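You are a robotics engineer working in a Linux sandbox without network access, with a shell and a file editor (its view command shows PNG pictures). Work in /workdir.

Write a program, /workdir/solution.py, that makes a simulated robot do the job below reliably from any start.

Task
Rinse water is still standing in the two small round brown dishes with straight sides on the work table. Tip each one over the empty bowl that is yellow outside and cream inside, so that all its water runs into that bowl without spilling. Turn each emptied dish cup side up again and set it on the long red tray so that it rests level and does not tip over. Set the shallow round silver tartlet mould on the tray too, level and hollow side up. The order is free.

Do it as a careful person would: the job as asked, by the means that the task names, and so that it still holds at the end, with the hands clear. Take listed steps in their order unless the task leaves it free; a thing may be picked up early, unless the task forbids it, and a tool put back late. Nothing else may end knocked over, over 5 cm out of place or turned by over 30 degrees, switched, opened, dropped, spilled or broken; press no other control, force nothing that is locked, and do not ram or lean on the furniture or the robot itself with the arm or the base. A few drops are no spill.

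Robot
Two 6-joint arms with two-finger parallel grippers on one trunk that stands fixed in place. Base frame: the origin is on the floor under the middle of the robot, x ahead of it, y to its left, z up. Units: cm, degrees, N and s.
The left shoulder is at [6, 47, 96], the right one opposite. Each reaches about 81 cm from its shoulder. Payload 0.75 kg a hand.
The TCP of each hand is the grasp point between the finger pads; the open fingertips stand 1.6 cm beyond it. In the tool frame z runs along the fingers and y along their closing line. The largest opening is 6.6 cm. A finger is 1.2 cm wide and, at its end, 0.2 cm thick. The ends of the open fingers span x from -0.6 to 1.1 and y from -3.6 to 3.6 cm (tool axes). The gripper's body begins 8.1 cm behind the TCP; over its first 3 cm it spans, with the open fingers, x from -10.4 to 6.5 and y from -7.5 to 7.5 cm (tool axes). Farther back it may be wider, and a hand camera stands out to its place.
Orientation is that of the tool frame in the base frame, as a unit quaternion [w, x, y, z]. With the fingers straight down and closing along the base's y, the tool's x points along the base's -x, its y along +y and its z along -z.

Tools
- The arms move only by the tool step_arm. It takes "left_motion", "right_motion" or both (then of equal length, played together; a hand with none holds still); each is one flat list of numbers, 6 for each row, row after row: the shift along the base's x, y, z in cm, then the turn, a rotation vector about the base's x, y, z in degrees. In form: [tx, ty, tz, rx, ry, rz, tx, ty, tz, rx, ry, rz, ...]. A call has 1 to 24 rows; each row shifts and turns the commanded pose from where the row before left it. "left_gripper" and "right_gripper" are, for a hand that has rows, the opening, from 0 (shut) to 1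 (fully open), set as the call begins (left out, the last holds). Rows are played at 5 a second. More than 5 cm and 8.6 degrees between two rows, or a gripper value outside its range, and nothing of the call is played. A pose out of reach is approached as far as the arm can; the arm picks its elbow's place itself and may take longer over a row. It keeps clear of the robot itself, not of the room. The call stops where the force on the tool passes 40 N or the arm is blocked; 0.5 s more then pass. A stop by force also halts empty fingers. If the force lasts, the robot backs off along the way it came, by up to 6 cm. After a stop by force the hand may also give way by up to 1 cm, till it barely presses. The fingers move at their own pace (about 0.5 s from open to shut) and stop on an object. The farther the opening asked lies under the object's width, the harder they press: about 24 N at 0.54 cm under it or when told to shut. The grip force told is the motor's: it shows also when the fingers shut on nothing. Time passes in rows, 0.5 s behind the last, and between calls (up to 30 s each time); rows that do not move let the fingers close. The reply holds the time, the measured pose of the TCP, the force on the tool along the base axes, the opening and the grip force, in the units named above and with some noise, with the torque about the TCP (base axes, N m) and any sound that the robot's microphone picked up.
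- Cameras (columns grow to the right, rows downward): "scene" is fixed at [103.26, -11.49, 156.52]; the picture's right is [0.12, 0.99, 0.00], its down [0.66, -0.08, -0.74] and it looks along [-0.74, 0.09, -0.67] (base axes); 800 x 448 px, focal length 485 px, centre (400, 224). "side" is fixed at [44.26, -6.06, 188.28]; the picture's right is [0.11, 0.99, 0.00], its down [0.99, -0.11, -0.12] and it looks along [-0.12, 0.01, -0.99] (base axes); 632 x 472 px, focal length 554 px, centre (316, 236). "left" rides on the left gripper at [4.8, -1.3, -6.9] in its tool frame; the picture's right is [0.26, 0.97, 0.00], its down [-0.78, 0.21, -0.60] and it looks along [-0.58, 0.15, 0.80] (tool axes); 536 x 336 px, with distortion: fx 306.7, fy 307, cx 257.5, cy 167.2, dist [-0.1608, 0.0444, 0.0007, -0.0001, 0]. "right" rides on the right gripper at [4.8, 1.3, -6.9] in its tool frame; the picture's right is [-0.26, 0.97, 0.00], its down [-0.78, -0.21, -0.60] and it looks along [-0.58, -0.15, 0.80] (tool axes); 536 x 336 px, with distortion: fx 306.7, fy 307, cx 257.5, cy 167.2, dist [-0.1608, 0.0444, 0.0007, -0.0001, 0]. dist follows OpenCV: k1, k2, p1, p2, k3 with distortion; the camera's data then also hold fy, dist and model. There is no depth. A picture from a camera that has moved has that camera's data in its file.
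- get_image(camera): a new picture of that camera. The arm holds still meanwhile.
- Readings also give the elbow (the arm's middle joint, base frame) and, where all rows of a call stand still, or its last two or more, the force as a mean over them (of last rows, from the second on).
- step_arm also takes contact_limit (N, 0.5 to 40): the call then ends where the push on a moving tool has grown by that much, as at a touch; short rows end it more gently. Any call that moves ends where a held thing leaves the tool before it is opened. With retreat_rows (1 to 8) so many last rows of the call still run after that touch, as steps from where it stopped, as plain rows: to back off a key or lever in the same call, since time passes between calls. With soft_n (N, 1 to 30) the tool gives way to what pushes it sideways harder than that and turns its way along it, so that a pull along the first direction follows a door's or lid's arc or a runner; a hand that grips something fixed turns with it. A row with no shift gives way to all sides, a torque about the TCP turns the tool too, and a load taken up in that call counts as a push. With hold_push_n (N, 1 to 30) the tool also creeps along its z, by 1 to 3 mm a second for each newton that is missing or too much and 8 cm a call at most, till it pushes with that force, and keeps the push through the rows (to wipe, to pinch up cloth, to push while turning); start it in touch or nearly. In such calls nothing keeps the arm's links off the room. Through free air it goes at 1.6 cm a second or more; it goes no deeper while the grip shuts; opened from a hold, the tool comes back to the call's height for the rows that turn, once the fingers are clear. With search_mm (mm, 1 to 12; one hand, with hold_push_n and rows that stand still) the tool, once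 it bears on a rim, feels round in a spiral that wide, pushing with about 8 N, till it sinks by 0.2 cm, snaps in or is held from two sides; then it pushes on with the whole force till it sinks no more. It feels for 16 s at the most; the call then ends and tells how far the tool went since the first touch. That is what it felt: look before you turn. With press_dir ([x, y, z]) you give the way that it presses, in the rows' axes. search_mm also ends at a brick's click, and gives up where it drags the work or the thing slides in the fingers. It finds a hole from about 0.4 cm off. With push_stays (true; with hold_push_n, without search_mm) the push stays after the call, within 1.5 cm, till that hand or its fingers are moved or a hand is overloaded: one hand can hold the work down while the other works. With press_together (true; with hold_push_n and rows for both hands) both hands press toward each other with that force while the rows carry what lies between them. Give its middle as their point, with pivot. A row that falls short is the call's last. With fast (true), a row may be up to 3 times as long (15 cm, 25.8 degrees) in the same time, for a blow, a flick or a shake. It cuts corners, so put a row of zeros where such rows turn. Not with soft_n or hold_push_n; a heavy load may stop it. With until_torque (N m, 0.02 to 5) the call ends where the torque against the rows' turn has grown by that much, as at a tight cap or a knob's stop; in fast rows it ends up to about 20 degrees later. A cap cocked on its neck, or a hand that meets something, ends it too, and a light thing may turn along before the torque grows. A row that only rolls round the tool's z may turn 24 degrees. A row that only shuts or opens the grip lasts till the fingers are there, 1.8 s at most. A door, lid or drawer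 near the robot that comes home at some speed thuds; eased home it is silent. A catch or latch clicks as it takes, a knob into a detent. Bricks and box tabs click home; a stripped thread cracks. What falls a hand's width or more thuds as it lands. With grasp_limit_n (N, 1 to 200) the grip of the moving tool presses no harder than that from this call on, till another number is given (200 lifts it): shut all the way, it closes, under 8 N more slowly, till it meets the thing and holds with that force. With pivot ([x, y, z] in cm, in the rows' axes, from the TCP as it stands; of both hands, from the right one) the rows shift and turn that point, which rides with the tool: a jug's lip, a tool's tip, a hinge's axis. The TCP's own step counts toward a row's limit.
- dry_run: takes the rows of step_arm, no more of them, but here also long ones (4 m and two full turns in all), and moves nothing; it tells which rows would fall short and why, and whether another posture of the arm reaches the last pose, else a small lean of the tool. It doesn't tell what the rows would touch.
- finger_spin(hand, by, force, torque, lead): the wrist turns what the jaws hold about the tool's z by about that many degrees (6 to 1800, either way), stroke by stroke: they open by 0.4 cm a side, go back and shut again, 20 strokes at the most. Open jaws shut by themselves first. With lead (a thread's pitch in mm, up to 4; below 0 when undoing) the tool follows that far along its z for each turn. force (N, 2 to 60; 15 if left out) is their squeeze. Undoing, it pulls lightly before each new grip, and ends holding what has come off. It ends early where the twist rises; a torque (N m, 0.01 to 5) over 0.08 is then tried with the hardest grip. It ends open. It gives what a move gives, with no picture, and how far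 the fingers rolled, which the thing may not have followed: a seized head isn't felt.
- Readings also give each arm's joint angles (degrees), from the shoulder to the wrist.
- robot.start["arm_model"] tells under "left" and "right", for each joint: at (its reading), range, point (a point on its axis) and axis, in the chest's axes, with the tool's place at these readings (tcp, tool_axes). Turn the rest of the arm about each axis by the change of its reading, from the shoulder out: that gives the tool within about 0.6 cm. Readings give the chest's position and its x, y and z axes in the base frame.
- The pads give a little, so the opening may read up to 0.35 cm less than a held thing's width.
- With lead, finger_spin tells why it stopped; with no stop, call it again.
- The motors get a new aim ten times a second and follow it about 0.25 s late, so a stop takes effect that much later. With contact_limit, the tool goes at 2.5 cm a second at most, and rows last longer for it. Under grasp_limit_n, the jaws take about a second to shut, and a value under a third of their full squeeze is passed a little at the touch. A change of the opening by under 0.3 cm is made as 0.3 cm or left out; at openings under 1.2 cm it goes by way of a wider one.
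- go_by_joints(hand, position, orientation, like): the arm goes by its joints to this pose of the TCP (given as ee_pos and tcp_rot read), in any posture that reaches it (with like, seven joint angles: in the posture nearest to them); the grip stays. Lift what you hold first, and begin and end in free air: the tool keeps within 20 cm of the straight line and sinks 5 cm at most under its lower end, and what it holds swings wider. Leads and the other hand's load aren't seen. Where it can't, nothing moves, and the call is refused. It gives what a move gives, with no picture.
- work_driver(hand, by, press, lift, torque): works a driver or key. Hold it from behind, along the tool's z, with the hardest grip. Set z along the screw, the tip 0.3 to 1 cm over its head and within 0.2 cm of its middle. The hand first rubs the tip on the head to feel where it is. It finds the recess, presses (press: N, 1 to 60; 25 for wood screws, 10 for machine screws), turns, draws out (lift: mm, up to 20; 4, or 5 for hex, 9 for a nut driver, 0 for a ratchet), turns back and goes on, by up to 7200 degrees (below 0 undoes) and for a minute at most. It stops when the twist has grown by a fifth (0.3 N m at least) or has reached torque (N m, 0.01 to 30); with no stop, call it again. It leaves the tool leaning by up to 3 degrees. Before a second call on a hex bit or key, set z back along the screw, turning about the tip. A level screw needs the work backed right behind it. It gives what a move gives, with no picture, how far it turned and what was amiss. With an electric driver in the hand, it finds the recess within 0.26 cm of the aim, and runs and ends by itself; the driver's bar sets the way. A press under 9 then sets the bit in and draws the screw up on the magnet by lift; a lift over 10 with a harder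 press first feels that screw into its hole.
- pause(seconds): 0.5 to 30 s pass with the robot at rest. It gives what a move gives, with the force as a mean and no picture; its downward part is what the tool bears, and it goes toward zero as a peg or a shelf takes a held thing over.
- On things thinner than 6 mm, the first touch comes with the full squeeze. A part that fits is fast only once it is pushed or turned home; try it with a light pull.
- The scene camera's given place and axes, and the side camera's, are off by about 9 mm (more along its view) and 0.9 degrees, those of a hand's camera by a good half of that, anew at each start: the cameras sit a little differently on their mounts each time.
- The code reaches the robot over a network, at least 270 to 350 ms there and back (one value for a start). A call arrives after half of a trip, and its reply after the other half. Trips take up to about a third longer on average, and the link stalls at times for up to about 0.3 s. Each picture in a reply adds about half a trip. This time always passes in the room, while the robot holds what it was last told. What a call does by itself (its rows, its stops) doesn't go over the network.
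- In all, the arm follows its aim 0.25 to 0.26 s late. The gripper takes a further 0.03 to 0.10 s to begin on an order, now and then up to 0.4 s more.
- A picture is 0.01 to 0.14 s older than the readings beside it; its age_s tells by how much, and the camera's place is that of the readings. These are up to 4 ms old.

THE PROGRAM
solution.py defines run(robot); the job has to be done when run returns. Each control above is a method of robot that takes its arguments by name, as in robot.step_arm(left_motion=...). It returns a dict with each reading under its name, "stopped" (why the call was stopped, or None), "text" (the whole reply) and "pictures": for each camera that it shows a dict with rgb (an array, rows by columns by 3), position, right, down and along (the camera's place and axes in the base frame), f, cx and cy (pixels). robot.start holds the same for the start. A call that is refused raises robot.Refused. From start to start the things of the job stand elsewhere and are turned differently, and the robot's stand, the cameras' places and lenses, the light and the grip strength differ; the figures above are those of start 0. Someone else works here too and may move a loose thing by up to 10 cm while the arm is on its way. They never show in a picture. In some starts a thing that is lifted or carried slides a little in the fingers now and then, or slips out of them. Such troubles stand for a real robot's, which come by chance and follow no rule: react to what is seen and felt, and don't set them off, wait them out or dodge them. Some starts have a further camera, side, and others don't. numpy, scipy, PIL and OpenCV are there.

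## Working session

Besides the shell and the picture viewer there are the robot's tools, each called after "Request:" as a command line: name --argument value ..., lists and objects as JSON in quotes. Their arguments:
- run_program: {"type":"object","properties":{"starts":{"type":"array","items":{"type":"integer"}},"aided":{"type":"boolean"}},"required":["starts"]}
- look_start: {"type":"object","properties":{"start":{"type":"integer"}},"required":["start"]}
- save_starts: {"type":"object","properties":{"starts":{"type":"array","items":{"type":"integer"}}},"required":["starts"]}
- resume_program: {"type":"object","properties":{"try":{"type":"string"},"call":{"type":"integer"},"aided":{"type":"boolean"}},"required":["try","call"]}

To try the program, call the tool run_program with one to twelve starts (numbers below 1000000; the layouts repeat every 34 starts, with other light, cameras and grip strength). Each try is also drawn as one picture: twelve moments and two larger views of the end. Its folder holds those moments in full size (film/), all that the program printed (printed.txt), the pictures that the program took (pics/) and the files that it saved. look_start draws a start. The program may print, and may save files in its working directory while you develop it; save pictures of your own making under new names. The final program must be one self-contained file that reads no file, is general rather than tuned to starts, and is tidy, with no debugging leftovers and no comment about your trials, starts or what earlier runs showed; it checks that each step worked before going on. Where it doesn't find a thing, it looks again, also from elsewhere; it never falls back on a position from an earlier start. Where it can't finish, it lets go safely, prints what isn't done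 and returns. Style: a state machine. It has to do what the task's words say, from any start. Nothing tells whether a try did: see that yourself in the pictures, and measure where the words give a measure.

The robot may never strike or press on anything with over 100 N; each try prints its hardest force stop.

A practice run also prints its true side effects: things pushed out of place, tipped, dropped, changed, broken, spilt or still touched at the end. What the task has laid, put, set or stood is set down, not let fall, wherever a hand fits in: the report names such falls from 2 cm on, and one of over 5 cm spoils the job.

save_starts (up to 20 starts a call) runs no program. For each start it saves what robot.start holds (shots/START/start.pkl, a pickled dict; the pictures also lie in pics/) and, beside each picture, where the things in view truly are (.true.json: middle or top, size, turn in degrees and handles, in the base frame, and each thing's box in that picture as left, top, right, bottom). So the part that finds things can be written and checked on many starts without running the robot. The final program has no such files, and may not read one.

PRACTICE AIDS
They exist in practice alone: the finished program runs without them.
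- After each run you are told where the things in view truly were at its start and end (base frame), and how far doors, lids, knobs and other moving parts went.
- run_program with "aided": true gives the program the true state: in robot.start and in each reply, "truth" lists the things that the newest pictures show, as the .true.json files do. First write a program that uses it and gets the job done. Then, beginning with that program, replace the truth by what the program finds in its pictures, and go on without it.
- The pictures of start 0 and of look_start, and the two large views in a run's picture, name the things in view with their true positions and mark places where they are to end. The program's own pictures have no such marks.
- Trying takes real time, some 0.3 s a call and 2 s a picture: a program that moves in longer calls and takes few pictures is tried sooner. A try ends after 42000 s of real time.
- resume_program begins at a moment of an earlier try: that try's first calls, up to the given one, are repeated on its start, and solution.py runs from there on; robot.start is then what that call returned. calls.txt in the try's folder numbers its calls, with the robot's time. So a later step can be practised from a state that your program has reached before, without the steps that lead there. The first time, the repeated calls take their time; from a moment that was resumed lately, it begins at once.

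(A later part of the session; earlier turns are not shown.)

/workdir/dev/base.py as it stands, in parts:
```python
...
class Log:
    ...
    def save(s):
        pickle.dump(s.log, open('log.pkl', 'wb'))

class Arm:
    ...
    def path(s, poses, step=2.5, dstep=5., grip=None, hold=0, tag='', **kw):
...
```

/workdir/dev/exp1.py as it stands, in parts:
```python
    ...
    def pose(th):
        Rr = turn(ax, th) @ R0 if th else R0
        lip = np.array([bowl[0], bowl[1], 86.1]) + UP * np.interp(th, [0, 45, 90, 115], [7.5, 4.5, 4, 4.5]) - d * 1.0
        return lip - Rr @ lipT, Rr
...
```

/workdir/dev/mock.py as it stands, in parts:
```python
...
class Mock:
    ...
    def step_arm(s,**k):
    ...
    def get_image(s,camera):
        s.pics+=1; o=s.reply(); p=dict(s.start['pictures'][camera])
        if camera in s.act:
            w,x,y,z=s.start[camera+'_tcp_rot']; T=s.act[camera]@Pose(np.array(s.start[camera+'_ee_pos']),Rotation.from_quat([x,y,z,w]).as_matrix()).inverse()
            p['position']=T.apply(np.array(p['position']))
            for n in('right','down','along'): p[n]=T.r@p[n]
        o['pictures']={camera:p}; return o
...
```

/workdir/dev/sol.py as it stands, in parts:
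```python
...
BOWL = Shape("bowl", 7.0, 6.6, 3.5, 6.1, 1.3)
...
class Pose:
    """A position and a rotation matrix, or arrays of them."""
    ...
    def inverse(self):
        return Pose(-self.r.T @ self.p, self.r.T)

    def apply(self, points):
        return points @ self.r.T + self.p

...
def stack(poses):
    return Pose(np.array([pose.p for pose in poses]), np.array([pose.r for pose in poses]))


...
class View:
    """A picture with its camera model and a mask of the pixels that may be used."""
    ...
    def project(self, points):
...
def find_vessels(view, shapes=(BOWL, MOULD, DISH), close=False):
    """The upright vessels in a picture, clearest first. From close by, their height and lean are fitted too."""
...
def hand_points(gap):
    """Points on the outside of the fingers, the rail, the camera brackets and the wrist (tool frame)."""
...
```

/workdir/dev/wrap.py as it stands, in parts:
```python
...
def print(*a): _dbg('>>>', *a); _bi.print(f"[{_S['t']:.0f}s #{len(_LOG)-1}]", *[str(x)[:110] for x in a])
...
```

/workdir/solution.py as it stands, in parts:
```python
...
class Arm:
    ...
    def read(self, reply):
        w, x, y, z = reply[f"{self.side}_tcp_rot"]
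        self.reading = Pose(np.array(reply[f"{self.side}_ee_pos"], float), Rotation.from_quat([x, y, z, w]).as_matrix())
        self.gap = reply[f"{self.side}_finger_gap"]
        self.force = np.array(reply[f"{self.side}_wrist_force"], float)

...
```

```bash
cd /workdir; export OMP_NUM_THREADS=1; cat > dev/track.py <<'E'
import sys,glob,json,numpy as np
sys.path.insert(0,'dev')
from sol import *
from PIL import Image
run=sys.argv[1]
def load(p):
    d=json.load(open(p[:-4]+'.json')); d['rgb']=np.array(Image.open(p).convert('RGB')); return d
for p in sorted(glob.glob(run+'/pics/*_side.png')):
    v=View(load(p)); print(p[-12:],[(s.shape.name,s.pose.p[:2].round(1).tolist()) for s in find_vessels(v,(BOWL,))])
E
python3 dev/track.py runs/015_start602; python3 - <<'E'
from PIL import Image, ImageDraw
r='/workdir/runs/015_start602/pics/'
names=['063_side','065_scene','067_right','071_right','074_right','076_right','077_side','078_scene','080_right']
W=Image.new('RGB',(1500,1050))
for i,n in enumerate(names):
    im=Image.open(r+n+'.png').convert('RGB'); im.thumbnail((500,350)); ImageDraw.Draw(im).text((4,4),n,fill=(0,255,255)); W.paste(im,(i%3*500,i//3*350))
W.save('/workdir/view/a.jpg',quality=88)
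E
```

```text
000_side.png [('bowl', [36.3, -5.4])]
001_side.png [('bowl', [36.4, -5.4])]
007_side.png [('bowl', [36.3, -5.5])]
030_side.png [('bowl', [36.3, -5.5])]
051_side.png [('bowl', [36.3, -5.5])]
058_side.png [('bowl', [36.3, -5.4])]
063_side.png [('bowl', [38.3, -0.8])]
077_side.png [('bowl', [38.1, -0.6])]
091_side.png [('bowl', [38.1, -0.6])]
108_side.png [('bowl', [38.2, -0.6])]
112_side.png [('bowl', [38.2, -0.7])]
116_side.png [('bowl', [38.2, -0.7])]
131_side.png []
143_side.png [('bowl', [38.2, -0.7])]
160_side.png [('bowl', [38.2, -0.7])]
164_side.png [('bowl', [38.2, -0.7])]
```

View /workdir/view/a.jpg

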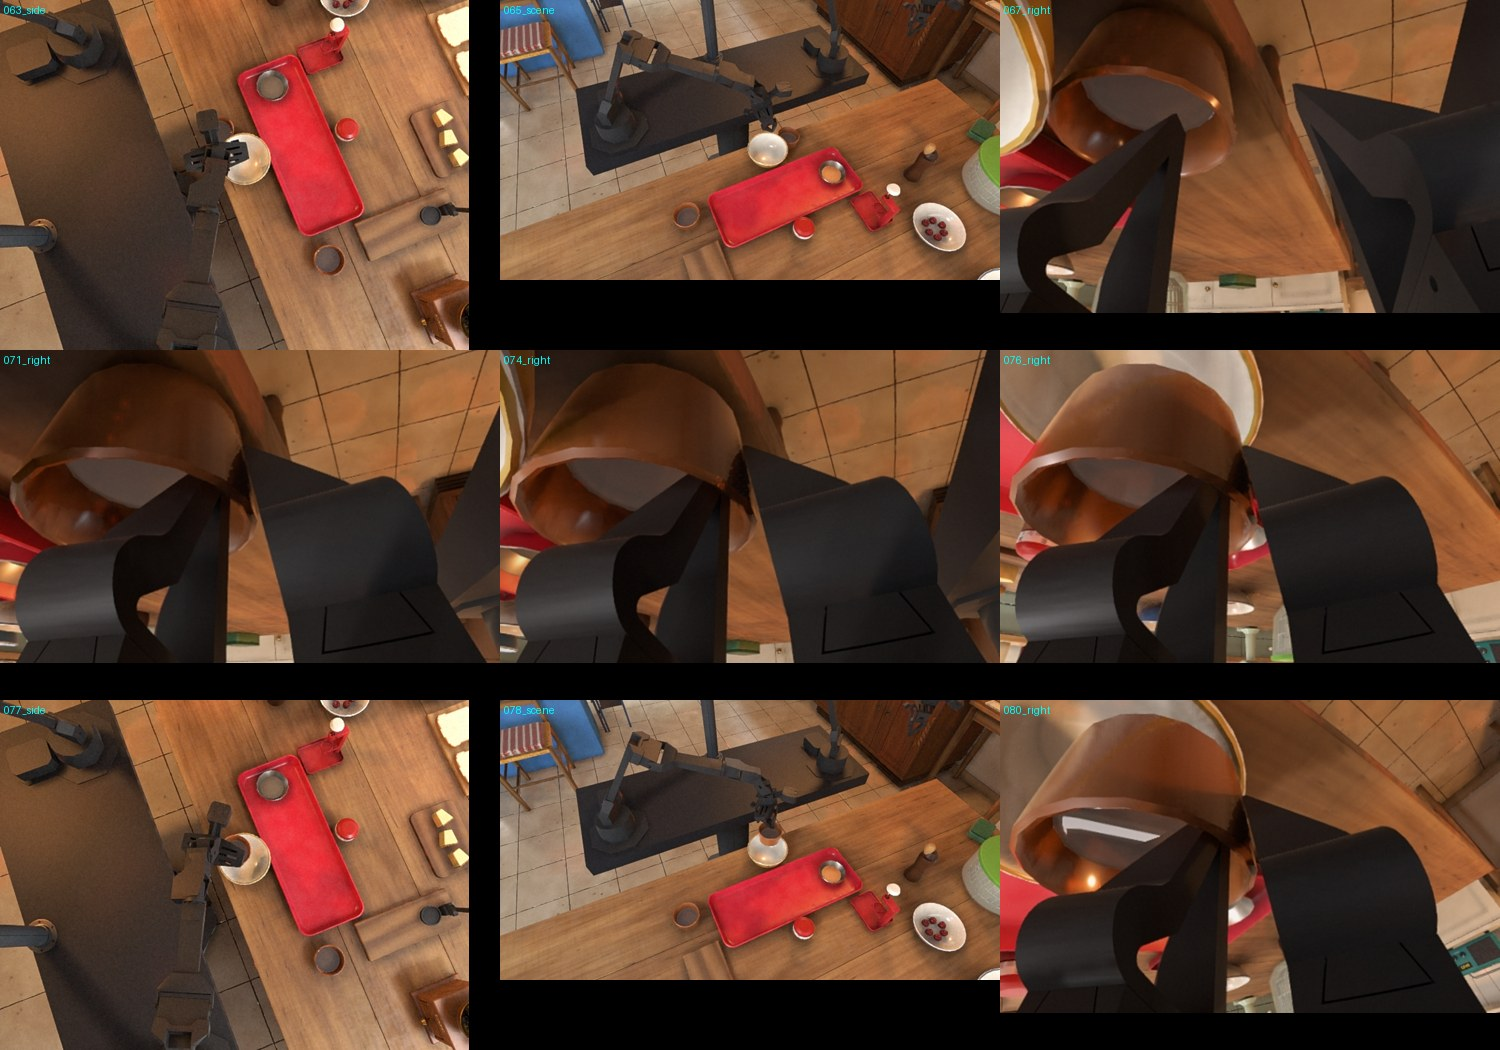

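```bash
cd /workdir; export OMP_NUM_THREADS=1; cat runs/015_start602/pics/057_right.json; echo; cat runs/015_start602/pics/062_right.json; echo; cat > dev/ends.py <<'E'
import sys,glob,json,numpy as np
sys.path.insert(0,'dev')
from sol import *
from PIL import Image, ImageDraw
runs=sorted(sum((glob.glob(p) for p in sys.argv[2:]),[]))
def load(p):
    d=json.load(open(p[:-4]+'.json')); d['rgb']=np.array(Image.open(p).convert('RGB')); return d
w,h=600,340
W=Image.new('RGB',(3*w,h*((len(runs)+2)//3)))
for i,run in enumerate(runs):
    v=View(load(sorted(glob.glob(run+'/pics/*_side.png'))[-1]))
    y,x=np.meshgrid(np.linspace(-42,42,w),np.linspace(22,22+84*h/w,h))
    px=v.project(np.stack([x,y,np.full_like(x,82.)],-1)).astype(np.float32)
    im=Image.fromarray(cv2.remap(v.rgb,px,None,cv2.INTER_CUBIC)); ImageDraw.Draw(im).text((4,4),run[5:],fill=(0,255,255)); W.paste(im,(i%3*w,i//3*h))
W.save(sys.argv[1],quality=90)
E
python3 dev/ends.py view/a.jpg 'runs/015*'
```

```text
{"position": [21.21, -21.62, 104.03], "right": [-0.7187, 0.694, 0.0424], "down": [0.392, 0.3541, 0.8491], "along": [0.5743, 0.6269, -0.5265], "f": 306.7, "cx": 257.5, "cy": 167.2, "fy": 307.0, "dist": [-0.1608, 0.0444, 0.0007, -0.0001, 0], "model": "radial", "age_s": 0.049}
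{"position": [28.33, -3.74, 96.41], "right": [-0.9147, 0.4025, 0.0375], "down": [0.2362, 0.457, 0.8576], "along": [0.328, 0.7933, -0.513], "f": 306.7, "cx": 257.5, "cy": 167.2, "fy": 307.0, "dist": [-0.1608, 0.0444, 0.0007, -0.0001, 0], "model": "radial", "age_s": 0.036}
```

View /workdir/view/a.jpg

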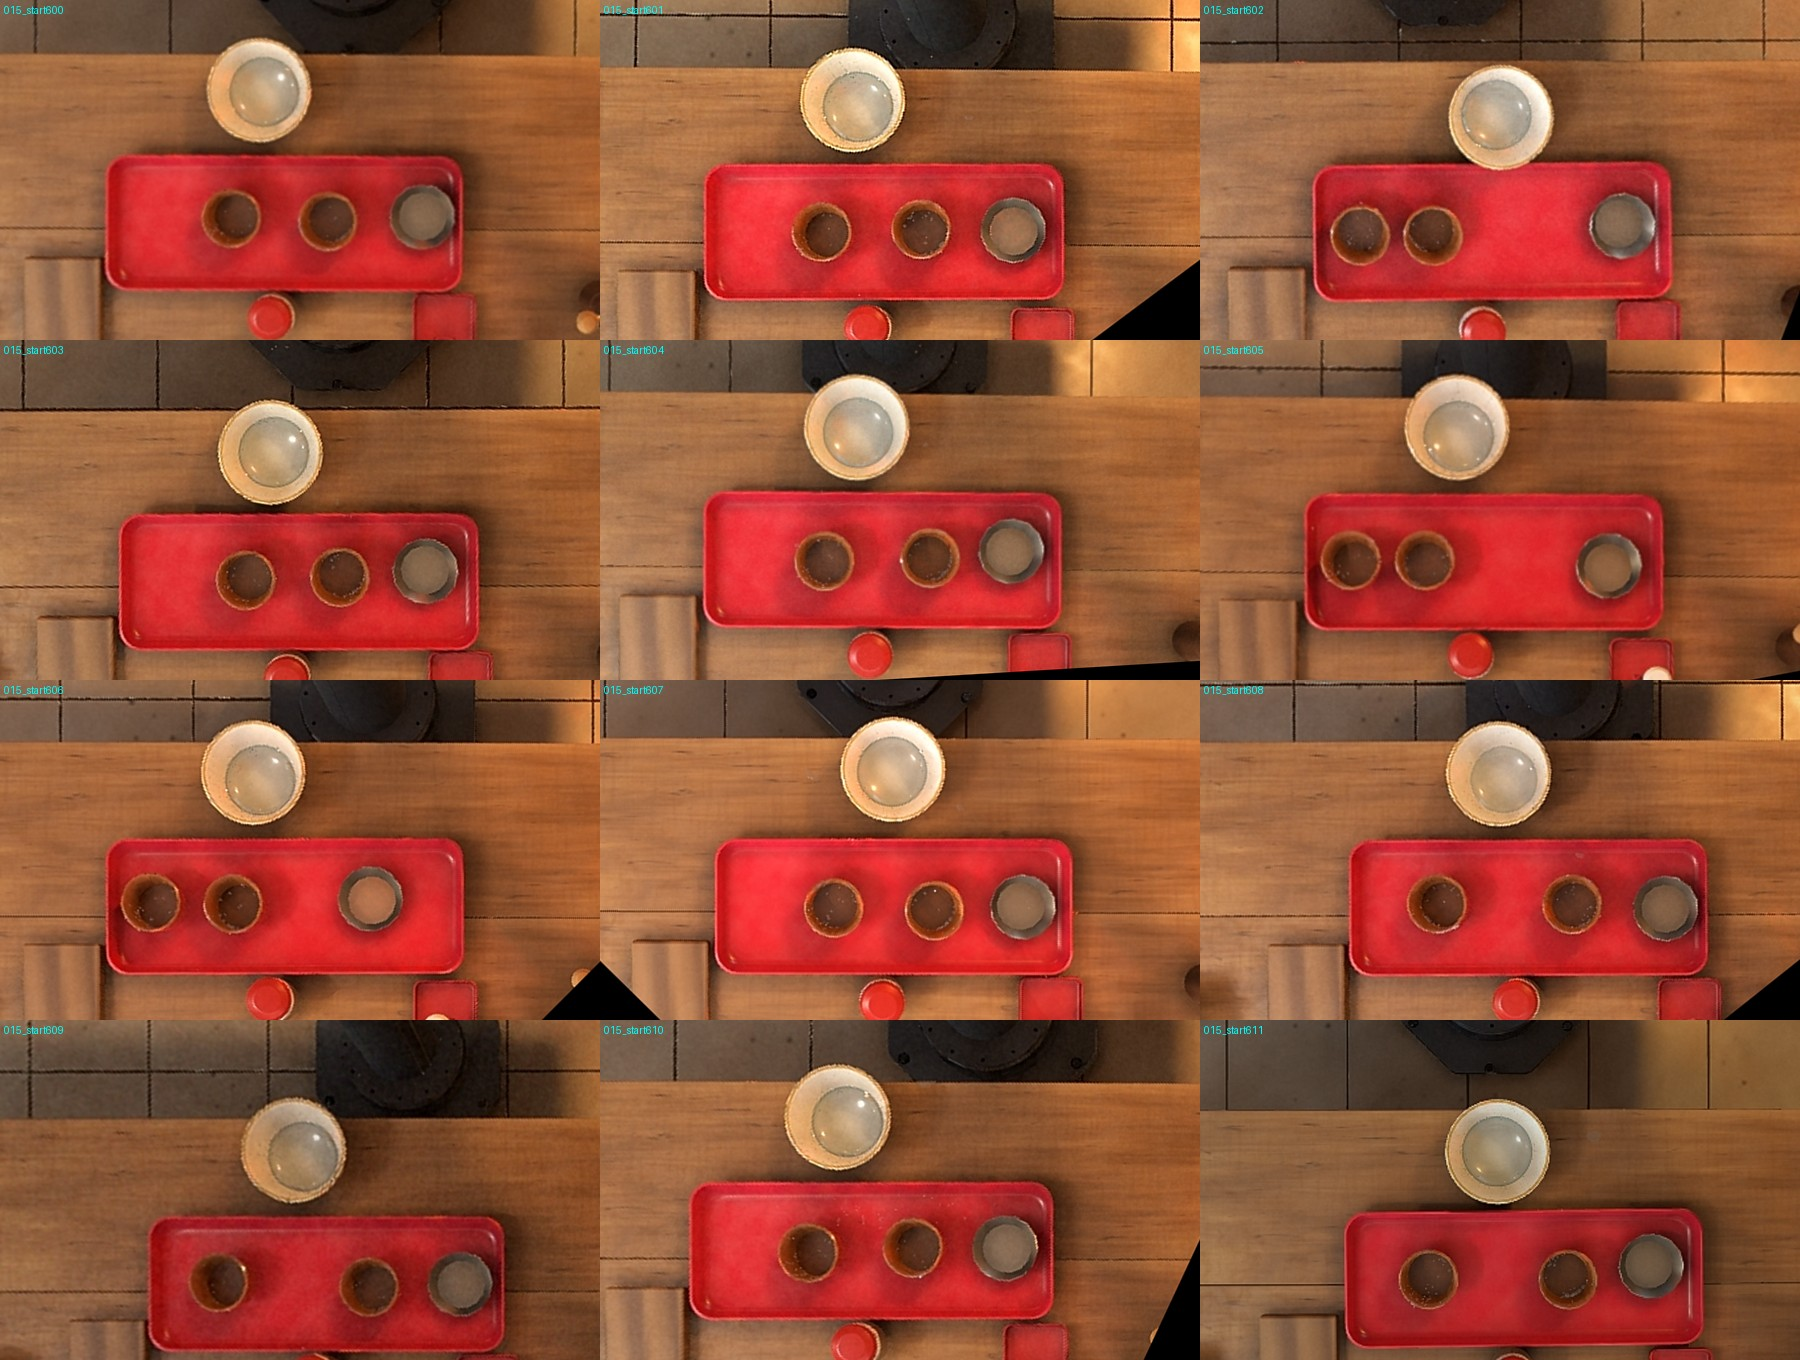

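```bash
cd /workdir; export OMP_NUM_THREADS=1; python3 - <<'E'
import sys,json,pickle,numpy as np
sys.path.insert(0,'dev')
from sol import *
from PIL import Image, ImageDraw
st=pickle.load(open('shots/0/start.pkl','rb'))
def cam(d): return Pose(np.array(d['position'],float),np.array([d['right'],d['down'],d['along']],float).T)
w,x,y,z=st['right_tcp_rot']; T=Pose(np.array(st['right_ee_pos']),Rotation.from_quat([x,y,z,w]).as_matrix())
C=cam(st['pictures']['right']).inverse()@T
r='runs/015_start602/pics/'
for n in ('057','062','067'):
    t=cam(json.load(open(r+n+'_right.json')))@C
    print(n,t.p.round(1),'tips',t.apply(np.array([[0,3.4,1.6],[0,-3.4,1.6]])).round(1).tolist(),'lowest',t.apply(hand_points(6.6))[:,2].min().round(1))
W=Image.new('RGB',(1600,900))
for i,n in enumerate(['057_right','060_scene','062_right','065_scene']):
    im=Image.open(r+n+'.png').convert('RGB')
    if 'scene' in n: im=im.crop((270,60,630,300))
    im=im.resize((int(im.width*450/im.height),450),Image.LANCZOS); ImageDraw.Draw(im).text((4,4),n,fill=(0,255,255)); W.paste(im,(i%2*800,i//2*450))
W.save('view/a.jpg',quality=90)
E
```

```text
057 [ 26.  -16.3  99.3] tips [[23.5, -14.1, 97.7], [29.3, -17.5, 98.0]] lowest 97.2
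062 [31.1  3.  91.8] tips [[27.9, 4.2, 90.1], [34.6, 3.0, 90.6]] lowest 89.7
067 [29.2  9.8 86. ] tips [[26.1, 10.9, 84.1], [32.8, 9.8, 84.8]] lowest 83.7
```

View /workdir/view/a.jpg

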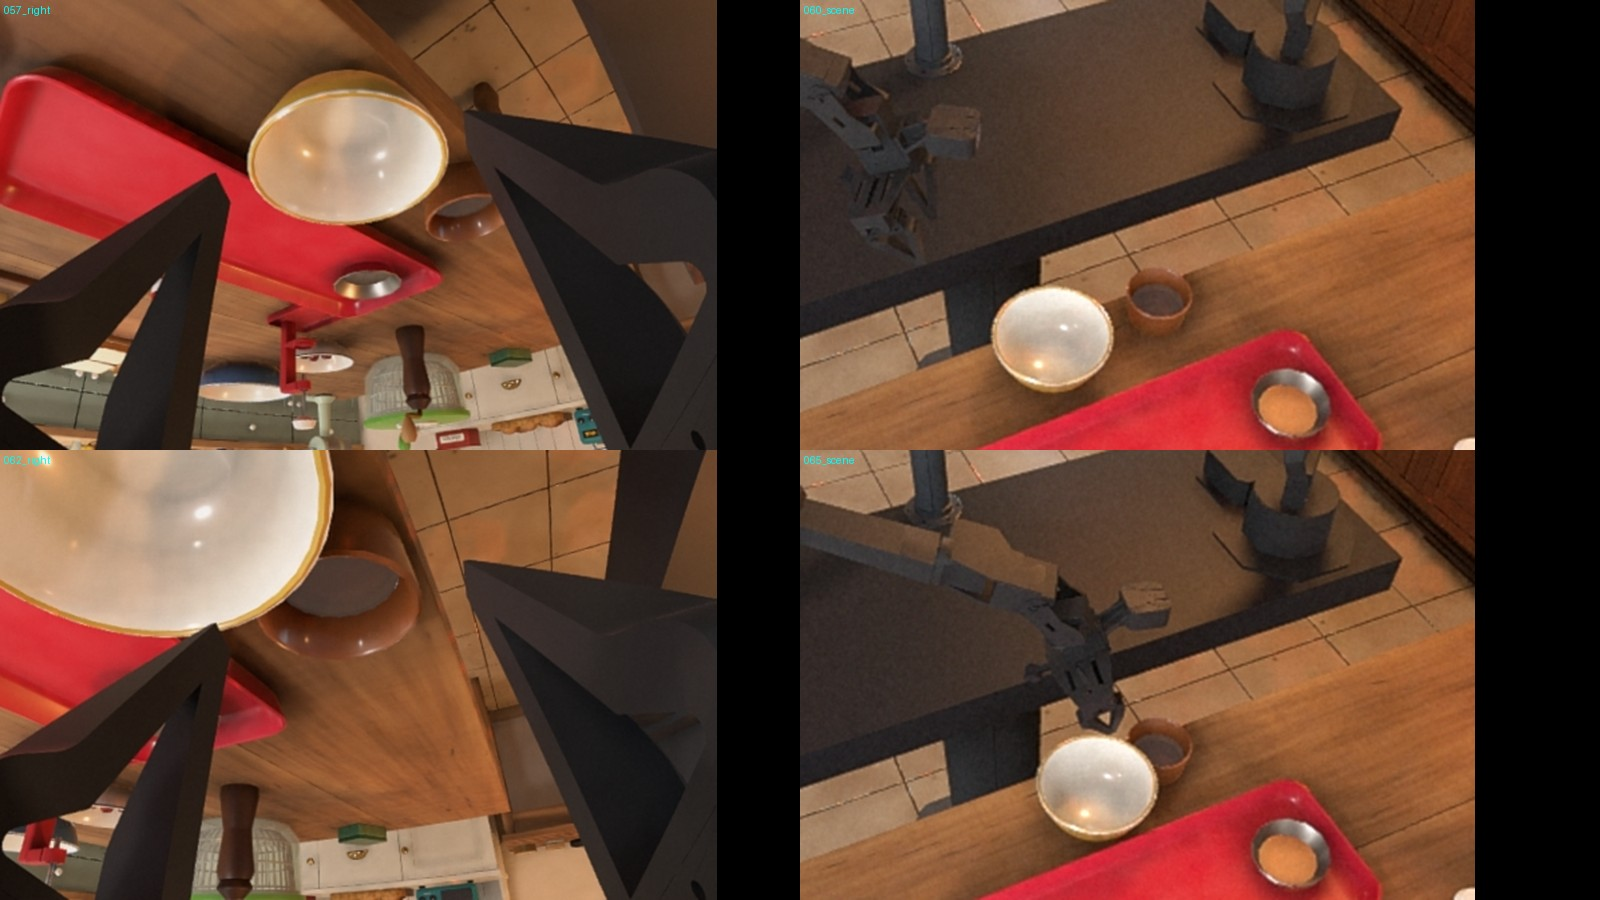

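```bash
cd /workdir; cp solution.py dev/final_v6.py; rm -rf src_v6; cp -r src src_v6; cat > dev/shuttest.py <<'E'
import numpy as np
VARIANT = 'plain'
def run(robot):
    def show(tag, r):
        print(tag, r['left_ee_pos'], 'F', r['left_wrist_force'], 'gap', r['left_finger_gap'], r['left_finger_force'], (r['stopped'] or '')[:50])
    show('start', robot.start)
    robot.get_image(camera='left')
    extra = {}
    if 'ease' in VARIANT:
        show('ease', robot.step_arm(left_motion=[0, 0, 0.4, 0, 0, 0] + [0] * 12))
    if 'slow' in VARIANT:
        extra = dict(grasp_limit_n=100)
    show('shut', robot.step_arm(left_motion=[0] * 30, left_gripper=0.0, **extra))
    robot.get_image(camera='left')
    show('lift', robot.step_arm(left_motion=[0, 0, 0.8, 0, 0, 0] * 5 + [0] * 12))
    robot.get_image(camera='left')
E
cp dev/shuttest.py solution.py; sed -n 8,20p runs/015_start601/calls.txt
```

```text
8 15.4 s step_arm
9 15.7 s get_image
10 17.9 s step_arm
11 19.4 s step_arm
12 21.4 s step_arm
13 22.9 s step_arm
14 24.4 s step_arm
15 26.0 s step_arm
16 27.5 s step_arm
17 28.6 s step_arm
18 30.7 s step_arm
19 33.2 s step_arm
20 36.0 s step_arm
```

Request:
resume_program --try "015_start601" --call 16 --aided true

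```text
start 601: the program ran to its end; ended at 34 s after 5 calls; force stops 0; side effects: tartlet is still touched; picture: runs/016_start601/film.png
truly, at the start (base frame, cm): ramekin middle [36.4, 21.5, 82.1], turned -123.0 degrees; yellow prep bowl middle [36.0, -5.0, 83.1], turned 90.0 degrees; serving tray middle [54.0, -1.5, 81.4], turned -180.0 degrees; ramekin middle [37.3, -29.3, 82.1], turned 48.0 degrees; tartlet mould middle [42.6, 36.5, 81.0], turned -130.0 degrees; cherry stoner plunger middle [71.0, 21.0, 96.8], slid to -0.0 (shut 0.0, open 3.4); pepper mill crank middle [65.0, 41.6, 95.5], turned to -0.0 degrees (shut 0.0, open 360.0)
truly, at the end (base frame, cm): ramekin middle [36.4, 21.5, 82.1], turned -123.0 degrees; yellow prep bowl middle [36.0, -5.0, 83.1], turned 90.0 degrees; serving tray middle [54.0, -1.5, 81.4], turned -180.0 degrees; ramekin middle [37.3, -29.3, 82.1], turned 48.0 degrees; tartlet mould middle [41.3, 36.5, 83.4], turned -139.0 degrees; pepper mill middle [65.0, 43.0, 86.2], turned -90.0 degrees; pepper mill crank middle [65.0, 41.6, 95.5], turned to -0.0 degrees (shut 0.0, open 360.0); cherry stoner middle [70.0, 21.0, 86.2], turned -90.0 degrees; cherry stoner plunger middle [71.0, 21.0, 96.8], slid to -0.0 (shut 0.0, open 3.4); whole cherry middle [80.8, 36.2, 81.6], turned 90.0 degrees; whole cherry middle [80.5, 33.6, 81.4], turned 93.0 degrees; whole cherry middle [83.1, 37.8, 81.5], turned 90.0 degrees; cherry bowl middle [83.0, 35.0, 82.1], turned 90.0 degrees; whole cherry middle [83.1, 32.5, 81.6], turned 91.0 degrees
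truly, parts that move: cherry stoner plunger slides from 0 (shut) to 34 (open) mm: -0 at the start, -0 to -0 on the way, -0 at the end; pepper mill crank turns from 0 (shut) to 360 (open) degrees: -0 at the start, -0 to -0 on the way, -0 at the end
start [40.41, 40.79, 82.06] F [-8.0, 4.4, 14.5] gap 2.05 1.0 
shut [40.46, 40.76, 82.01] F [-9.3, 0.0, 8.9] gap 0.45 30.2 
lift [39.87, 40.82, 84.4] F [-0.1, -0.8, -11.7] gap 0.48 29.8
```

Request:
resume_program --try "014_start425" --call 26 --aided true

```text
start 425: the program ran to its end; ended at 52 s after 5 calls; force stops 0; side effects: tartlet is still touched; picture: runs/017_start425/film.png
truly, at the start (base frame, cm): ramekin middle [33.5, 17.6, 82.1], turned 174.0 degrees; yellow prep bowl middle [36.0, 0.0, 83.1], turned 90.0 degrees; serving tray middle [54.0, 3.5, 81.4], turned 180.0 degrees; ramekin middle [35.6, -31.1, 82.1], turned -34.0 degrees; tartlet mould middle [41.2, 38.8, 81.0], turned 3.0 degrees
truly, at the end (base frame, cm): ramekin middle [33.5, 17.6, 82.1], turned 174.0 degrees; yellow prep bowl middle [36.0, 0.0, 83.1], turned 90.0 degrees; serving tray middle [54.0, 3.5, 81.4], turned 180.0 degrees; ramekin middle [35.6, -31.1, 82.1], turned -34.0 degrees; tartlet mould middle [37.4, 30.8, 83.5], turned -13.0 degrees; pepper mill middle [65.0, 48.0, 86.2], turned -90.0 degrees; pepper mill crank middle [65.0, 46.6, 95.5], turned to -0.0 degrees (shut 0.0, open 360.0); cherry stoner middle [70.0, 26.0, 86.2], turned -90.0 degrees; cherry stoner plunger middle [71.0, 26.0, 96.8], slid to -0.0 (shut 0.0, open 3.4); dial middle [67.0, 2.0, 84.8], turned to 0.0 degrees (shut 0.0, open 355.0); kitchen timer middle [67.0, 2.0, 81.7], turned -90.0 degrees
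truly, parts that move: pepper mill crank turns from 0 (shut) to 360 (open) degrees: -0 at the start, -0 to -0 on the way, -0 at the end; cherry stoner plunger slides from 0 (shut) to 34 (open) mm: -0 at the start, -0 to -0 on the way, -0 at the end; dial turns from 0 (shut) to 355 (open) degrees: 0 at the start, 0 to 0 on the way, 0 at the end
start [34.32, 28.98, 82.2] F [-4.4, 1.2, 15.9] gap 2.04 0.7 
shut [34.46, 28.92, 82.11] F [-3.4, 1.9, 10.4] gap 0.52 32.9 
lift [33.78, 29.37, 84.7] F [-0.3, 2.5, -10.8] gap 0.52 32.8
```

```bash
cd /workdir; python3 - <<'E'
s=open('dev/shuttest.py').read()
s=s.replace("    show('start', robot.start)\n    robot.get_image(camera='left')\n","    show('start', robot.start)\n")
open('dev/shuttest.py','w').write(s)
E
cp dev/shuttest.py solution.py; cat solution.py
```

```text
import numpy as np
VARIANT = 'plain'
def run(robot):
    def show(tag, r):
        print(tag, r['left_ee_pos'], 'F', r['left_wrist_force'], 'gap', r['left_finger_gap'], r['left_finger_force'], (r['stopped'] or '')[:50])
    show('start', robot.start)
    extra = {}
    if 'ease' in VARIANT:
        show('ease', robot.step_arm(left_motion=[0, 0, 0.4, 0, 0, 0] + [0] * 12))
    if 'slow' in VARIANT:
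        extra = dict(grasp_limit_n=100)
    show('shut', robot.step_arm(left_motion=[0] * 30, left_gripper=0.0, **extra))
    robot.get_image(camera='left')
    show('lift', robot.step_arm(left_motion=[0, 0, 0.8, 0, 0, 0] * 5 + [0] * 12))
    robot.get_image(camera='left')
```

Request:
resume_program --try "015_start601" --call 16

```text
start 601: the program ran to its end; ended at 32 s after 4 calls; force stops 1, the hardest at 40 N; side effects: tartlet is still touched; picture: runs/018_start601/film.png
truly, at the start (base frame, cm): ramekin middle [36.4, 21.5, 82.1], turned -123.0 degrees; yellow prep bowl middle [36.0, -5.0, 83.1], turned 90.0 degrees; serving tray middle [54.0, -1.5, 81.4], turned -180.0 degrees; ramekin middle [37.3, -29.3, 82.1], turned 48.0 degrees; tartlet mould middle [42.6, 36.5, 81.0], turned -130.0 degrees; cherry stoner plunger middle [71.0, 21.0, 96.8], slid to -0.0 (shut 0.0, open 3.4); pepper mill crank middle [65.0, 41.6, 95.5], turned to -0.0 degrees (shut 0.0, open 360.0)
truly, at the end (base frame, cm): ramekin middle [36.4, 21.5, 82.1], turned -123.0 degrees; yellow prep bowl middle [36.0, -5.0, 83.1], turned 90.0 degrees; serving tray middle [54.0, -1.5, 81.4], turned -180.0 degrees; ramekin middle [37.3, -29.3, 82.1], turned 48.0 degrees; tartlet mould middle [41.3, 36.5, 83.9], turned -143.0 degrees; pepper mill middle [65.0, 43.0, 86.2], turned -90.0 degrees; pepper mill crank middle [65.0, 41.6, 95.5], turned to -0.0 degrees (shut 0.0, open 360.0); cherry stoner middle [70.0, 21.0, 86.2], turned -90.0 degrees; cherry stoner plunger middle [71.0, 21.0, 96.8], slid to -0.0 (shut 0.0, open 3.4); whole cherry middle [80.8, 36.2, 81.6], turned 90.0 degrees; whole cherry middle [80.5, 33.6, 81.4], turned 93.0 degrees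; whole cherry middle [83.1, 37.8, 81.5], turned 90.0 degrees; cherry bowl middle [83.0, 35.0, 82.1], turned 90.0 degrees; whole cherry middle [83.1, 32.5, 81.6], turned 91.0 degrees
truly, parts that move: cherry stoner plunger slides from 0 (shut) to 34 (open) mm: -0 at the start, -0 to -0 on the way, -0 at the end; pepper mill crank turns from 0 (shut) to 360 (open) degrees: -0 at the start, -0 to -0 on the way, -0 at the end
start [40.41, 40.79, 82.06] F [-8.0, 4.4, 14.5] gap 2.05 1.0 
shut [40.48, 40.73, 82.1] F [-4.7, -0.5, 0.5] gap 0.16 29.9 stopped in row 1 (left hand): the force on the too
lift [40.09, 40.77, 85.09] F [0.3, -0.5, -11.9] gap 0.16 30.3
```

Request:
resume_program --try "014_start425" --call 26

```text
start 425: the program ran to its end; ended at 50 s after 4 calls; force stops 1, the hardest at 40 N; side effects: tartlet is still touched; picture: runs/019_start425/film.png
truly, at the start (base frame, cm): ramekin middle [33.5, 17.6, 82.1], turned 174.0 degrees; yellow prep bowl middle [36.0, 0.0, 83.1], turned 90.0 degrees; serving tray middle [54.0, 3.5, 81.4], turned 180.0 degrees; ramekin middle [35.6, -31.1, 82.1], turned -34.0 degrees; tartlet mould middle [41.2, 38.8, 81.0], turned 3.0 degrees
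truly, at the end (base frame, cm): ramekin middle [33.5, 17.6, 82.1], turned 174.0 degrees; yellow prep bowl middle [36.0, 0.0, 83.1], turned 90.0 degrees; serving tray middle [54.0, 3.5, 81.4], turned 180.0 degrees; ramekin middle [35.6, -31.1, 82.1], turned -34.0 degrees; tartlet mould middle [37.6, 30.6, 84.0], turned -15.0 degrees; pepper mill middle [65.0, 48.0, 86.2], turned -90.0 degrees; pepper mill crank middle [65.0, 46.6, 95.5], turned to -0.0 degrees (shut 0.0, open 360.0); cherry stoner middle [70.0, 26.0, 86.2], turned -90.0 degrees; cherry stoner plunger middle [71.0, 26.0, 96.8], slid to -0.0 (shut 0.0, open 3.4); dial middle [67.0, 2.0, 84.8], turned to 0.0 degrees (shut 0.0, open 355.0); kitchen timer middle [67.0, 2.0, 81.7], turned -90.0 degrees
truly, parts that move: pepper mill crank turns from 0 (shut) to 360 (open) degrees: -0 at the start, -0 to -0 on the way, -0 at the end; cherry stoner plunger slides from 0 (shut) to 34 (open) mm: -0 at the start, -0 to -0 on the way, -0 at the end; dial turns from 0 (shut) to 355 (open) degrees: 0 at the start, 0 to 0 on the way, 0 at the end
start [34.32, 28.98, 82.2] F [-4.4, 1.2, 15.9] gap 2.04 0.7 
shut [34.4, 28.94, 82.22] F [1.3, 1.5, -1.8] gap 0.96 2.3 stopped in row 1 (left hand): the force on the too
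lift [34.01, 29.33, 85.32] F [-1.9, 1.8, -11.2] gap 0.67 3.5
```

```bash
cd /workdir; sed "s/VARIANT = 'plain'/VARIANT = 'slow'/" dev/shuttest.py > solution.py; head -3 solution.py
```

```text
import numpy as np
VARIANT = 'slow'
def run(robot):
```

Request:
resume_program --try "015_start601" --call 16

```text
start 601: the program ran to its end; ended at 32 s after 4 calls; force stops 1, the hardest at 40 N; side effects: tartlet is still touched; picture: runs/020_start601/film.png
truly, at the start (base frame, cm): ramekin middle [36.4, 21.5, 82.1], turned -123.0 degrees; yellow prep bowl middle [36.0, -5.0, 83.1], turned 90.0 degrees; serving tray middle [54.0, -1.5, 81.4], turned -180.0 degrees; ramekin middle [37.3, -29.3, 82.1], turned 48.0 degrees; tartlet mould middle [42.6, 36.5, 81.0], turned -130.0 degrees; cherry stoner plunger middle [71.0, 21.0, 96.8], slid to -0.0 (shut 0.0, open 3.4); pepper mill crank middle [65.0, 41.6, 95.5], turned to -0.0 degrees (shut 0.0, open 360.0)
truly, at the end (base frame, cm): ramekin middle [36.4, 21.5, 82.1], turned -123.0 degrees; yellow prep bowl middle [36.0, -5.0, 83.1], turned 90.0 degrees; serving tray middle [54.0, -1.5, 81.4], turned -180.0 degrees; ramekin middle [37.3, -29.3, 82.1], turned 48.0 degrees; tartlet mould middle [41.3, 36.5, 83.9], turned -143.0 degrees; pepper mill middle [65.0, 43.0, 86.2], turned -90.0 degrees; pepper mill crank middle [65.0, 41.6, 95.5], turned to -0.0 degrees (shut 0.0, open 360.0); cherry stoner middle [70.0, 21.0, 86.2], turned -90.0 degrees; cherry stoner plunger middle [71.0, 21.0, 96.8], slid to -0.0 (shut 0.0, open 3.4); whole cherry middle [80.8, 36.2, 81.6], turned 90.0 degrees; whole cherry middle [80.5, 33.6, 81.4], turned 93.0 degrees; whole cherry middle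 [83.1, 37.8, 81.5], turned 90.0 degrees; cherry bowl middle [83.0, 35.0, 82.1], turned 90.0 degrees; whole cherry middle [83.1, 32.5, 81.6], turned 91.0 degrees
truly, parts that move: cherry stoner plunger slides from 0 (shut) to 34 (open) mm: -0 at the start, -0 to -0 on the way, -0 at the end; pepper mill crank turns from 0 (shut) to 360 (open) degrees: -0 at the start, -0 to -0 on the way, -0 at the end
start [40.41, 40.79, 82.06] F [-8.0, 4.4, 14.5] gap 2.05 1.0 
shut [40.48, 40.73, 82.1] F [-4.7, -0.5, 0.5] gap 0.16 29.9 stopped in row 1 (left hand): the force on the too
lift [40.09, 40.77, 85.09] F [0.3, -0.5, -11.9] gap 0.16 30.3
```

Request:
resume_program --try "014_start425" --call 26

```text
start 425: the program ran to its end; ended at 50 s after 4 calls; force stops 1, the hardest at 40 N; side effects: tartlet is still touched; picture: runs/021_start425/film.png
truly, at the start (base frame, cm): ramekin middle [33.5, 17.6, 82.1], turned 174.0 degrees; yellow prep bowl middle [36.0, 0.0, 83.1], turned 90.0 degrees; serving tray middle [54.0, 3.5, 81.4], turned 180.0 degrees; ramekin middle [35.6, -31.1, 82.1], turned -34.0 degrees; tartlet mould middle [41.2, 38.8, 81.0], turned 3.0 degrees
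truly, at the end (base frame, cm): ramekin middle [33.5, 17.6, 82.1], turned 174.0 degrees; yellow prep bowl middle [36.0, 0.0, 83.1], turned 90.0 degrees; serving tray middle [54.0, 3.5, 81.4], turned 180.0 degrees; ramekin middle [35.6, -31.1, 82.1], turned -34.0 degrees; tartlet mould middle [37.6, 30.6, 84.0], turned -15.0 degrees; pepper mill middle [65.0, 48.0, 86.2], turned -90.0 degrees; pepper mill crank middle [65.0, 46.6, 95.5], turned to -0.0 degrees (shut 0.0, open 360.0); cherry stoner middle [70.0, 26.0, 86.2], turned -90.0 degrees; cherry stoner plunger middle [71.0, 26.0, 96.8], slid to -0.0 (shut 0.0, open 3.4); dial middle [67.0, 2.0, 84.8], turned to 0.0 degrees (shut 0.0, open 355.0); kitchen timer middle [67.0, 2.0, 81.7], turned -90.0 degrees
truly, parts that move: pepper mill crank turns from 0 (shut) to 360 (open) degrees: -0 at the start, -0 to -0 on the way, -0 at the end; cherry stoner plunger slides from 0 (shut) to 34 (open) mm: -0 at the start, -0 to -0 on the way, -0 at the end; dial turns from 0 (shut) to 355 (open) degrees: 0 at the start, 0 to 0 on the way, 0 at the end
start [34.32, 28.98, 82.2] F [-4.4, 1.2, 15.9] gap 2.04 0.7 
shut [34.4, 28.94, 82.22] F [1.3, 1.5, -1.8] gap 0.96 2.3 stopped in row 1 (left hand): the force on the too
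lift [34.01, 29.33, 85.32] F [-1.9, 1.8, -11.2] gap 0.67 3.5
```

```bash
cd /workdir; python3 - <<'E'
s=open('dev/shuttest.py').read()
s=s.replace("""        extra = dict(grasp_limit_n=100)
""","""        show('soft', robot.step_arm(left_motion=[0] * 30, left_gripper=0.0, grasp_limit_n=10))
        extra = dict(grasp_limit_n=200)
""")
open('dev/shuttest.py','w').write(s)
E
sed "s/VARIANT = 'plain'/VARIANT = 'slow'/" dev/shuttest.py > solution.py
```

```text
(no output)
```

Request:
resume_program --try "015_start601" --call 16

```text
start 601: the program ran to its end; ended at 36 s after 5 calls; force stops 0; side effects: tartlet is still touched; picture: runs/022_start601/film.png
truly, at the start (base frame, cm): ramekin middle [36.4, 21.5, 82.1], turned -123.0 degrees; yellow prep bowl middle [36.0, -5.0, 83.1], turned 90.0 degrees; serving tray middle [54.0, -1.5, 81.4], turned -180.0 degrees; ramekin middle [37.3, -29.3, 82.1], turned 48.0 degrees; tartlet mould middle [42.6, 36.5, 81.0], turned -130.0 degrees; cherry stoner plunger middle [71.0, 21.0, 96.8], slid to -0.0 (shut 0.0, open 3.4); pepper mill crank middle [65.0, 41.6, 95.5], turned to -0.0 degrees (shut 0.0, open 360.0)
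truly, at the end (base frame, cm): ramekin middle [36.4, 21.5, 82.1], turned -123.0 degrees; yellow prep bowl middle [36.0, -5.0, 83.1], turned 90.0 degrees; serving tray middle [54.0, -1.5, 81.4], turned -180.0 degrees; ramekin middle [37.3, -29.3, 82.1], turned 48.0 degrees; tartlet mould middle [41.5, 36.8, 83.5], turned -134.0 degrees; pepper mill middle [65.0, 43.0, 86.2], turned -90.0 degrees; pepper mill crank middle [65.0, 41.6, 95.5], turned to -0.0 degrees (shut 0.0, open 360.0); cherry stoner middle [70.0, 21.0, 86.2], turned -90.0 degrees; cherry stoner plunger middle [71.0, 21.0, 96.8], slid to -0.0 (shut 0.0, open 3.4); whole cherry middle [80.8, 36.2, 81.6], turned 90.0 degrees; whole cherry middle [80.5, 33.6, 81.4], turned 93.0 degrees; whole cherry middle [83.1, 37.8, 81.5], turned 90.0 degrees; cherry bowl middle [83.0, 35.0, 82.1], turned 90.0 degrees; whole cherry middle [83.1, 32.5, 81.6], turned 91.0 degrees
truly, parts that move: cherry stoner plunger slides from 0 (shut) to 34 (open) mm: -0 at the start, -0 to -0 on the way, -0 at the end; pepper mill crank turns from 0 (shut) to 360 (open) degrees: -0 at the start, -0 to -0 on the way, -0 at the end
start [40.41, 40.79, 82.06] F [-8.0, 4.4, 14.5] gap 2.05 1.0 
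soft [40.45, 40.76, 81.84] F [-5.6, 1.2, 8.3] gap 0.54 9.4 
shut [40.46, 40.75, 81.83] F [-4.9, 1.7, 6.1] gap 0.48 29.9 
lift [39.78, 40.8, 84.36] F [-0.2, -0.9, -13.2] gap 0.48 29.6
```

Request:
resume_program --try "014_start425" --call 26

```text
start 425: the program ran to its end; ended at 53 s after 5 calls; force stops 0; side effects: tartlet is still touched; picture: runs/023_start425/film.png
truly, at the start (base frame, cm): ramekin middle [33.5, 17.6, 82.1], turned 174.0 degrees; yellow prep bowl middle [36.0, 0.0, 83.1], turned 90.0 degrees; serving tray middle [54.0, 3.5, 81.4], turned 180.0 degrees; ramekin middle [35.6, -31.1, 82.1], turned -34.0 degrees; tartlet mould middle [41.2, 38.8, 81.0], turned 3.0 degrees
truly, at the end (base frame, cm): ramekin middle [33.5, 17.6, 82.1], turned 174.0 degrees; yellow prep bowl middle [36.0, 0.0, 83.1], turned 90.0 degrees; serving tray middle [54.0, 3.5, 81.4], turned 180.0 degrees; ramekin middle [35.6, -31.1, 82.1], turned -34.0 degrees; tartlet mould middle [37.4, 30.6, 83.7], turned -14.0 degrees; pepper mill middle [65.0, 48.0, 86.2], turned -90.0 degrees; pepper mill crank middle [65.0, 46.6, 95.5], turned to -0.0 degrees (shut 0.0, open 360.0); cherry stoner middle [70.0, 26.0, 86.2], turned -90.0 degrees; cherry stoner plunger middle [71.0, 26.0, 96.8], slid to -0.0 (shut 0.0, open 3.4); dial middle [67.0, 2.0, 84.8], turned to 0.0 degrees (shut 0.0, open 355.0); kitchen timer middle [67.0, 2.0, 81.7], turned -90.0 degrees
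truly, parts that move: pepper mill crank turns from 0 (shut) to 360 (open) degrees: -0 at the start, -0 to -0 on the way, -0 at the end; cherry stoner plunger slides from 0 (shut) to 34 (open) mm: -0 at the start, -0 to -0 on the way, -0 at the end; dial turns from 0 (shut) to 355 (open) degrees: 0 at the start, 0 to 0 on the way, 0 at the end
start [34.32, 28.98, 82.2] F [-4.4, 1.2, 15.9] gap 2.04 0.7 
soft [34.39, 28.88, 81.97] F [-0.5, 4.6, 4.9] gap 0.59 10.9 
shut [34.4, 28.87, 81.97] F [-3.4, 3.8, 7.2] gap 0.55 33.1 
lift [33.81, 29.35, 84.73] F [-0.6, 2.8, -11.6] gap 0.55 33.1
```

```bash
cd /workdir; sed "s/VARIANT = 'plain'/VARIANT = 'ease'/" dev/shuttest.py > solution.py
```

```text
(no output)
```

Request:
resume_program --try "015_start601" --call 16

```text
start 601: the program ran to its end; ended at 35 s after 5 calls; force stops 0; side effects: tartlet is still touched; picture: runs/024_start601/film.png
truly, at the start (base frame, cm): ramekin middle [36.4, 21.5, 82.1], turned -123.0 degrees; yellow prep bowl middle [36.0, -5.0, 83.1], turned 90.0 degrees; serving tray middle [54.0, -1.5, 81.4], turned -180.0 degrees; ramekin middle [37.3, -29.3, 82.1], turned 48.0 degrees; tartlet mould middle [42.6, 36.5, 81.0], turned -130.0 degrees; cherry stoner plunger middle [71.0, 21.0, 96.8], slid to -0.0 (shut 0.0, open 3.4); pepper mill crank middle [65.0, 41.6, 95.5], turned to -0.0 degrees (shut 0.0, open 360.0)
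truly, at the end (base frame, cm): ramekin middle [36.4, 21.5, 82.1], turned -123.0 degrees; yellow prep bowl middle [36.0, -5.0, 83.1], turned 90.0 degrees; serving tray middle [54.0, -1.5, 81.4], turned -180.0 degrees; ramekin middle [37.3, -29.3, 82.1], turned 48.0 degrees; tartlet mould middle [41.5, 36.6, 83.9], turned -136.0 degrees; pepper mill middle [65.0, 43.0, 86.2], turned -90.0 degrees; pepper mill crank middle [65.0, 41.6, 95.5], turned to -0.0 degrees (shut 0.0, open 360.0); cherry stoner middle [70.0, 21.0, 86.2], turned -90.0 degrees; cherry stoner plunger middle [71.0, 21.0, 96.8], slid to -0.0 (shut 0.0, open 3.4); whole cherry middle [80.8, 36.2, 81.6], turned 90.0 degrees; whole cherry middle [80.5, 33.6, 81.4], turned 93.0 degrees; whole cherry middle [83.1, 37.8, 81.5], turned 90.0 degrees; cherry bowl middle [83.0, 35.0, 82.1], turned 90.0 degrees; whole cherry middle [83.1, 32.5, 81.6], turned 91.0 degrees
truly, parts that move: cherry stoner plunger slides from 0 (shut) to 34 (open) mm: -0 at the start, -0 to -0 on the way, -0 at the end; pepper mill crank turns from 0 (shut) to 360 (open) degrees: -0 at the start, -0 to -0 on the way, -0 at the end
start [40.41, 40.79, 82.06] F [-8.0, 4.4, 14.5] gap 2.05 1.0 
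ease [40.4, 40.83, 82.05] F [-5.9, 1.8, 3.9] gap 1.98 0.0 
shut [40.36, 40.75, 82.07] F [-4.1, 1.9, 2.9] gap 0.45 30.5 
lift [39.85, 40.83, 84.73] F [-0.7, -2.6, -12.5] gap 0.45 30.0
```

Request:
resume_program --try "014_start425" --call 26

```text
start 425: the program ran to its end; ended at 52 s after 5 calls; force stops 0; side effects: tartlet is still touched; picture: runs/025_start425/film.png
truly, at the start (base frame, cm): ramekin middle [33.5, 17.6, 82.1], turned 174.0 degrees; yellow prep bowl middle [36.0, 0.0, 83.1], turned 90.0 degrees; serving tray middle [54.0, 3.5, 81.4], turned 180.0 degrees; ramekin middle [35.6, -31.1, 82.1], turned -34.0 degrees; tartlet mould middle [41.2, 38.8, 81.0], turned 3.0 degrees
truly, at the end (base frame, cm): ramekin middle [33.5, 17.6, 82.1], turned 174.0 degrees; yellow prep bowl middle [36.0, 0.0, 83.1], turned 90.0 degrees; serving tray middle [54.0, 3.5, 81.4], turned 180.0 degrees; ramekin middle [35.6, -31.1, 82.1], turned -34.0 degrees; tartlet mould middle [37.3, 30.4, 83.7], turned -16.0 degrees; pepper mill middle [65.0, 48.0, 86.2], turned -90.0 degrees; pepper mill crank middle [65.0, 46.6, 95.5], turned to -0.0 degrees (shut 0.0, open 360.0); cherry stoner middle [70.0, 26.0, 86.2], turned -90.0 degrees; cherry stoner plunger middle [71.0, 26.0, 96.8], slid to -0.0 (shut 0.0, open 3.4); dial middle [67.0, 2.0, 84.8], turned to 0.0 degrees (shut 0.0, open 355.0); kitchen timer middle [67.0, 2.0, 81.7], turned -90.0 degrees
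truly, parts that move: pepper mill crank turns from 0 (shut) to 360 (open) degrees: -0 at the start, -0 to -0 on the way, -0 at the end; cherry stoner plunger slides from 0 (shut) to 34 (open) mm: -0 at the start, -0 to -0 on the way, -0 at the end; dial turns from 0 (shut) to 355 (open) degrees: 0 at the start, 0 to 0 on the way, 0 at the end
start [34.32, 28.98, 82.2] F [-4.4, 1.2, 15.9] gap 2.04 0.7 
ease [34.27, 28.97, 82.18] F [-2.0, 1.2, 4.3] gap 1.92 0.0 
shut [34.36, 28.93, 82.29] F [-2.2, 1.9, 6.2] gap 0.15 33.1 
lift [33.86, 29.32, 85.12] F [-0.5, 2.3, -11.4] gap 0.15 33.5
```

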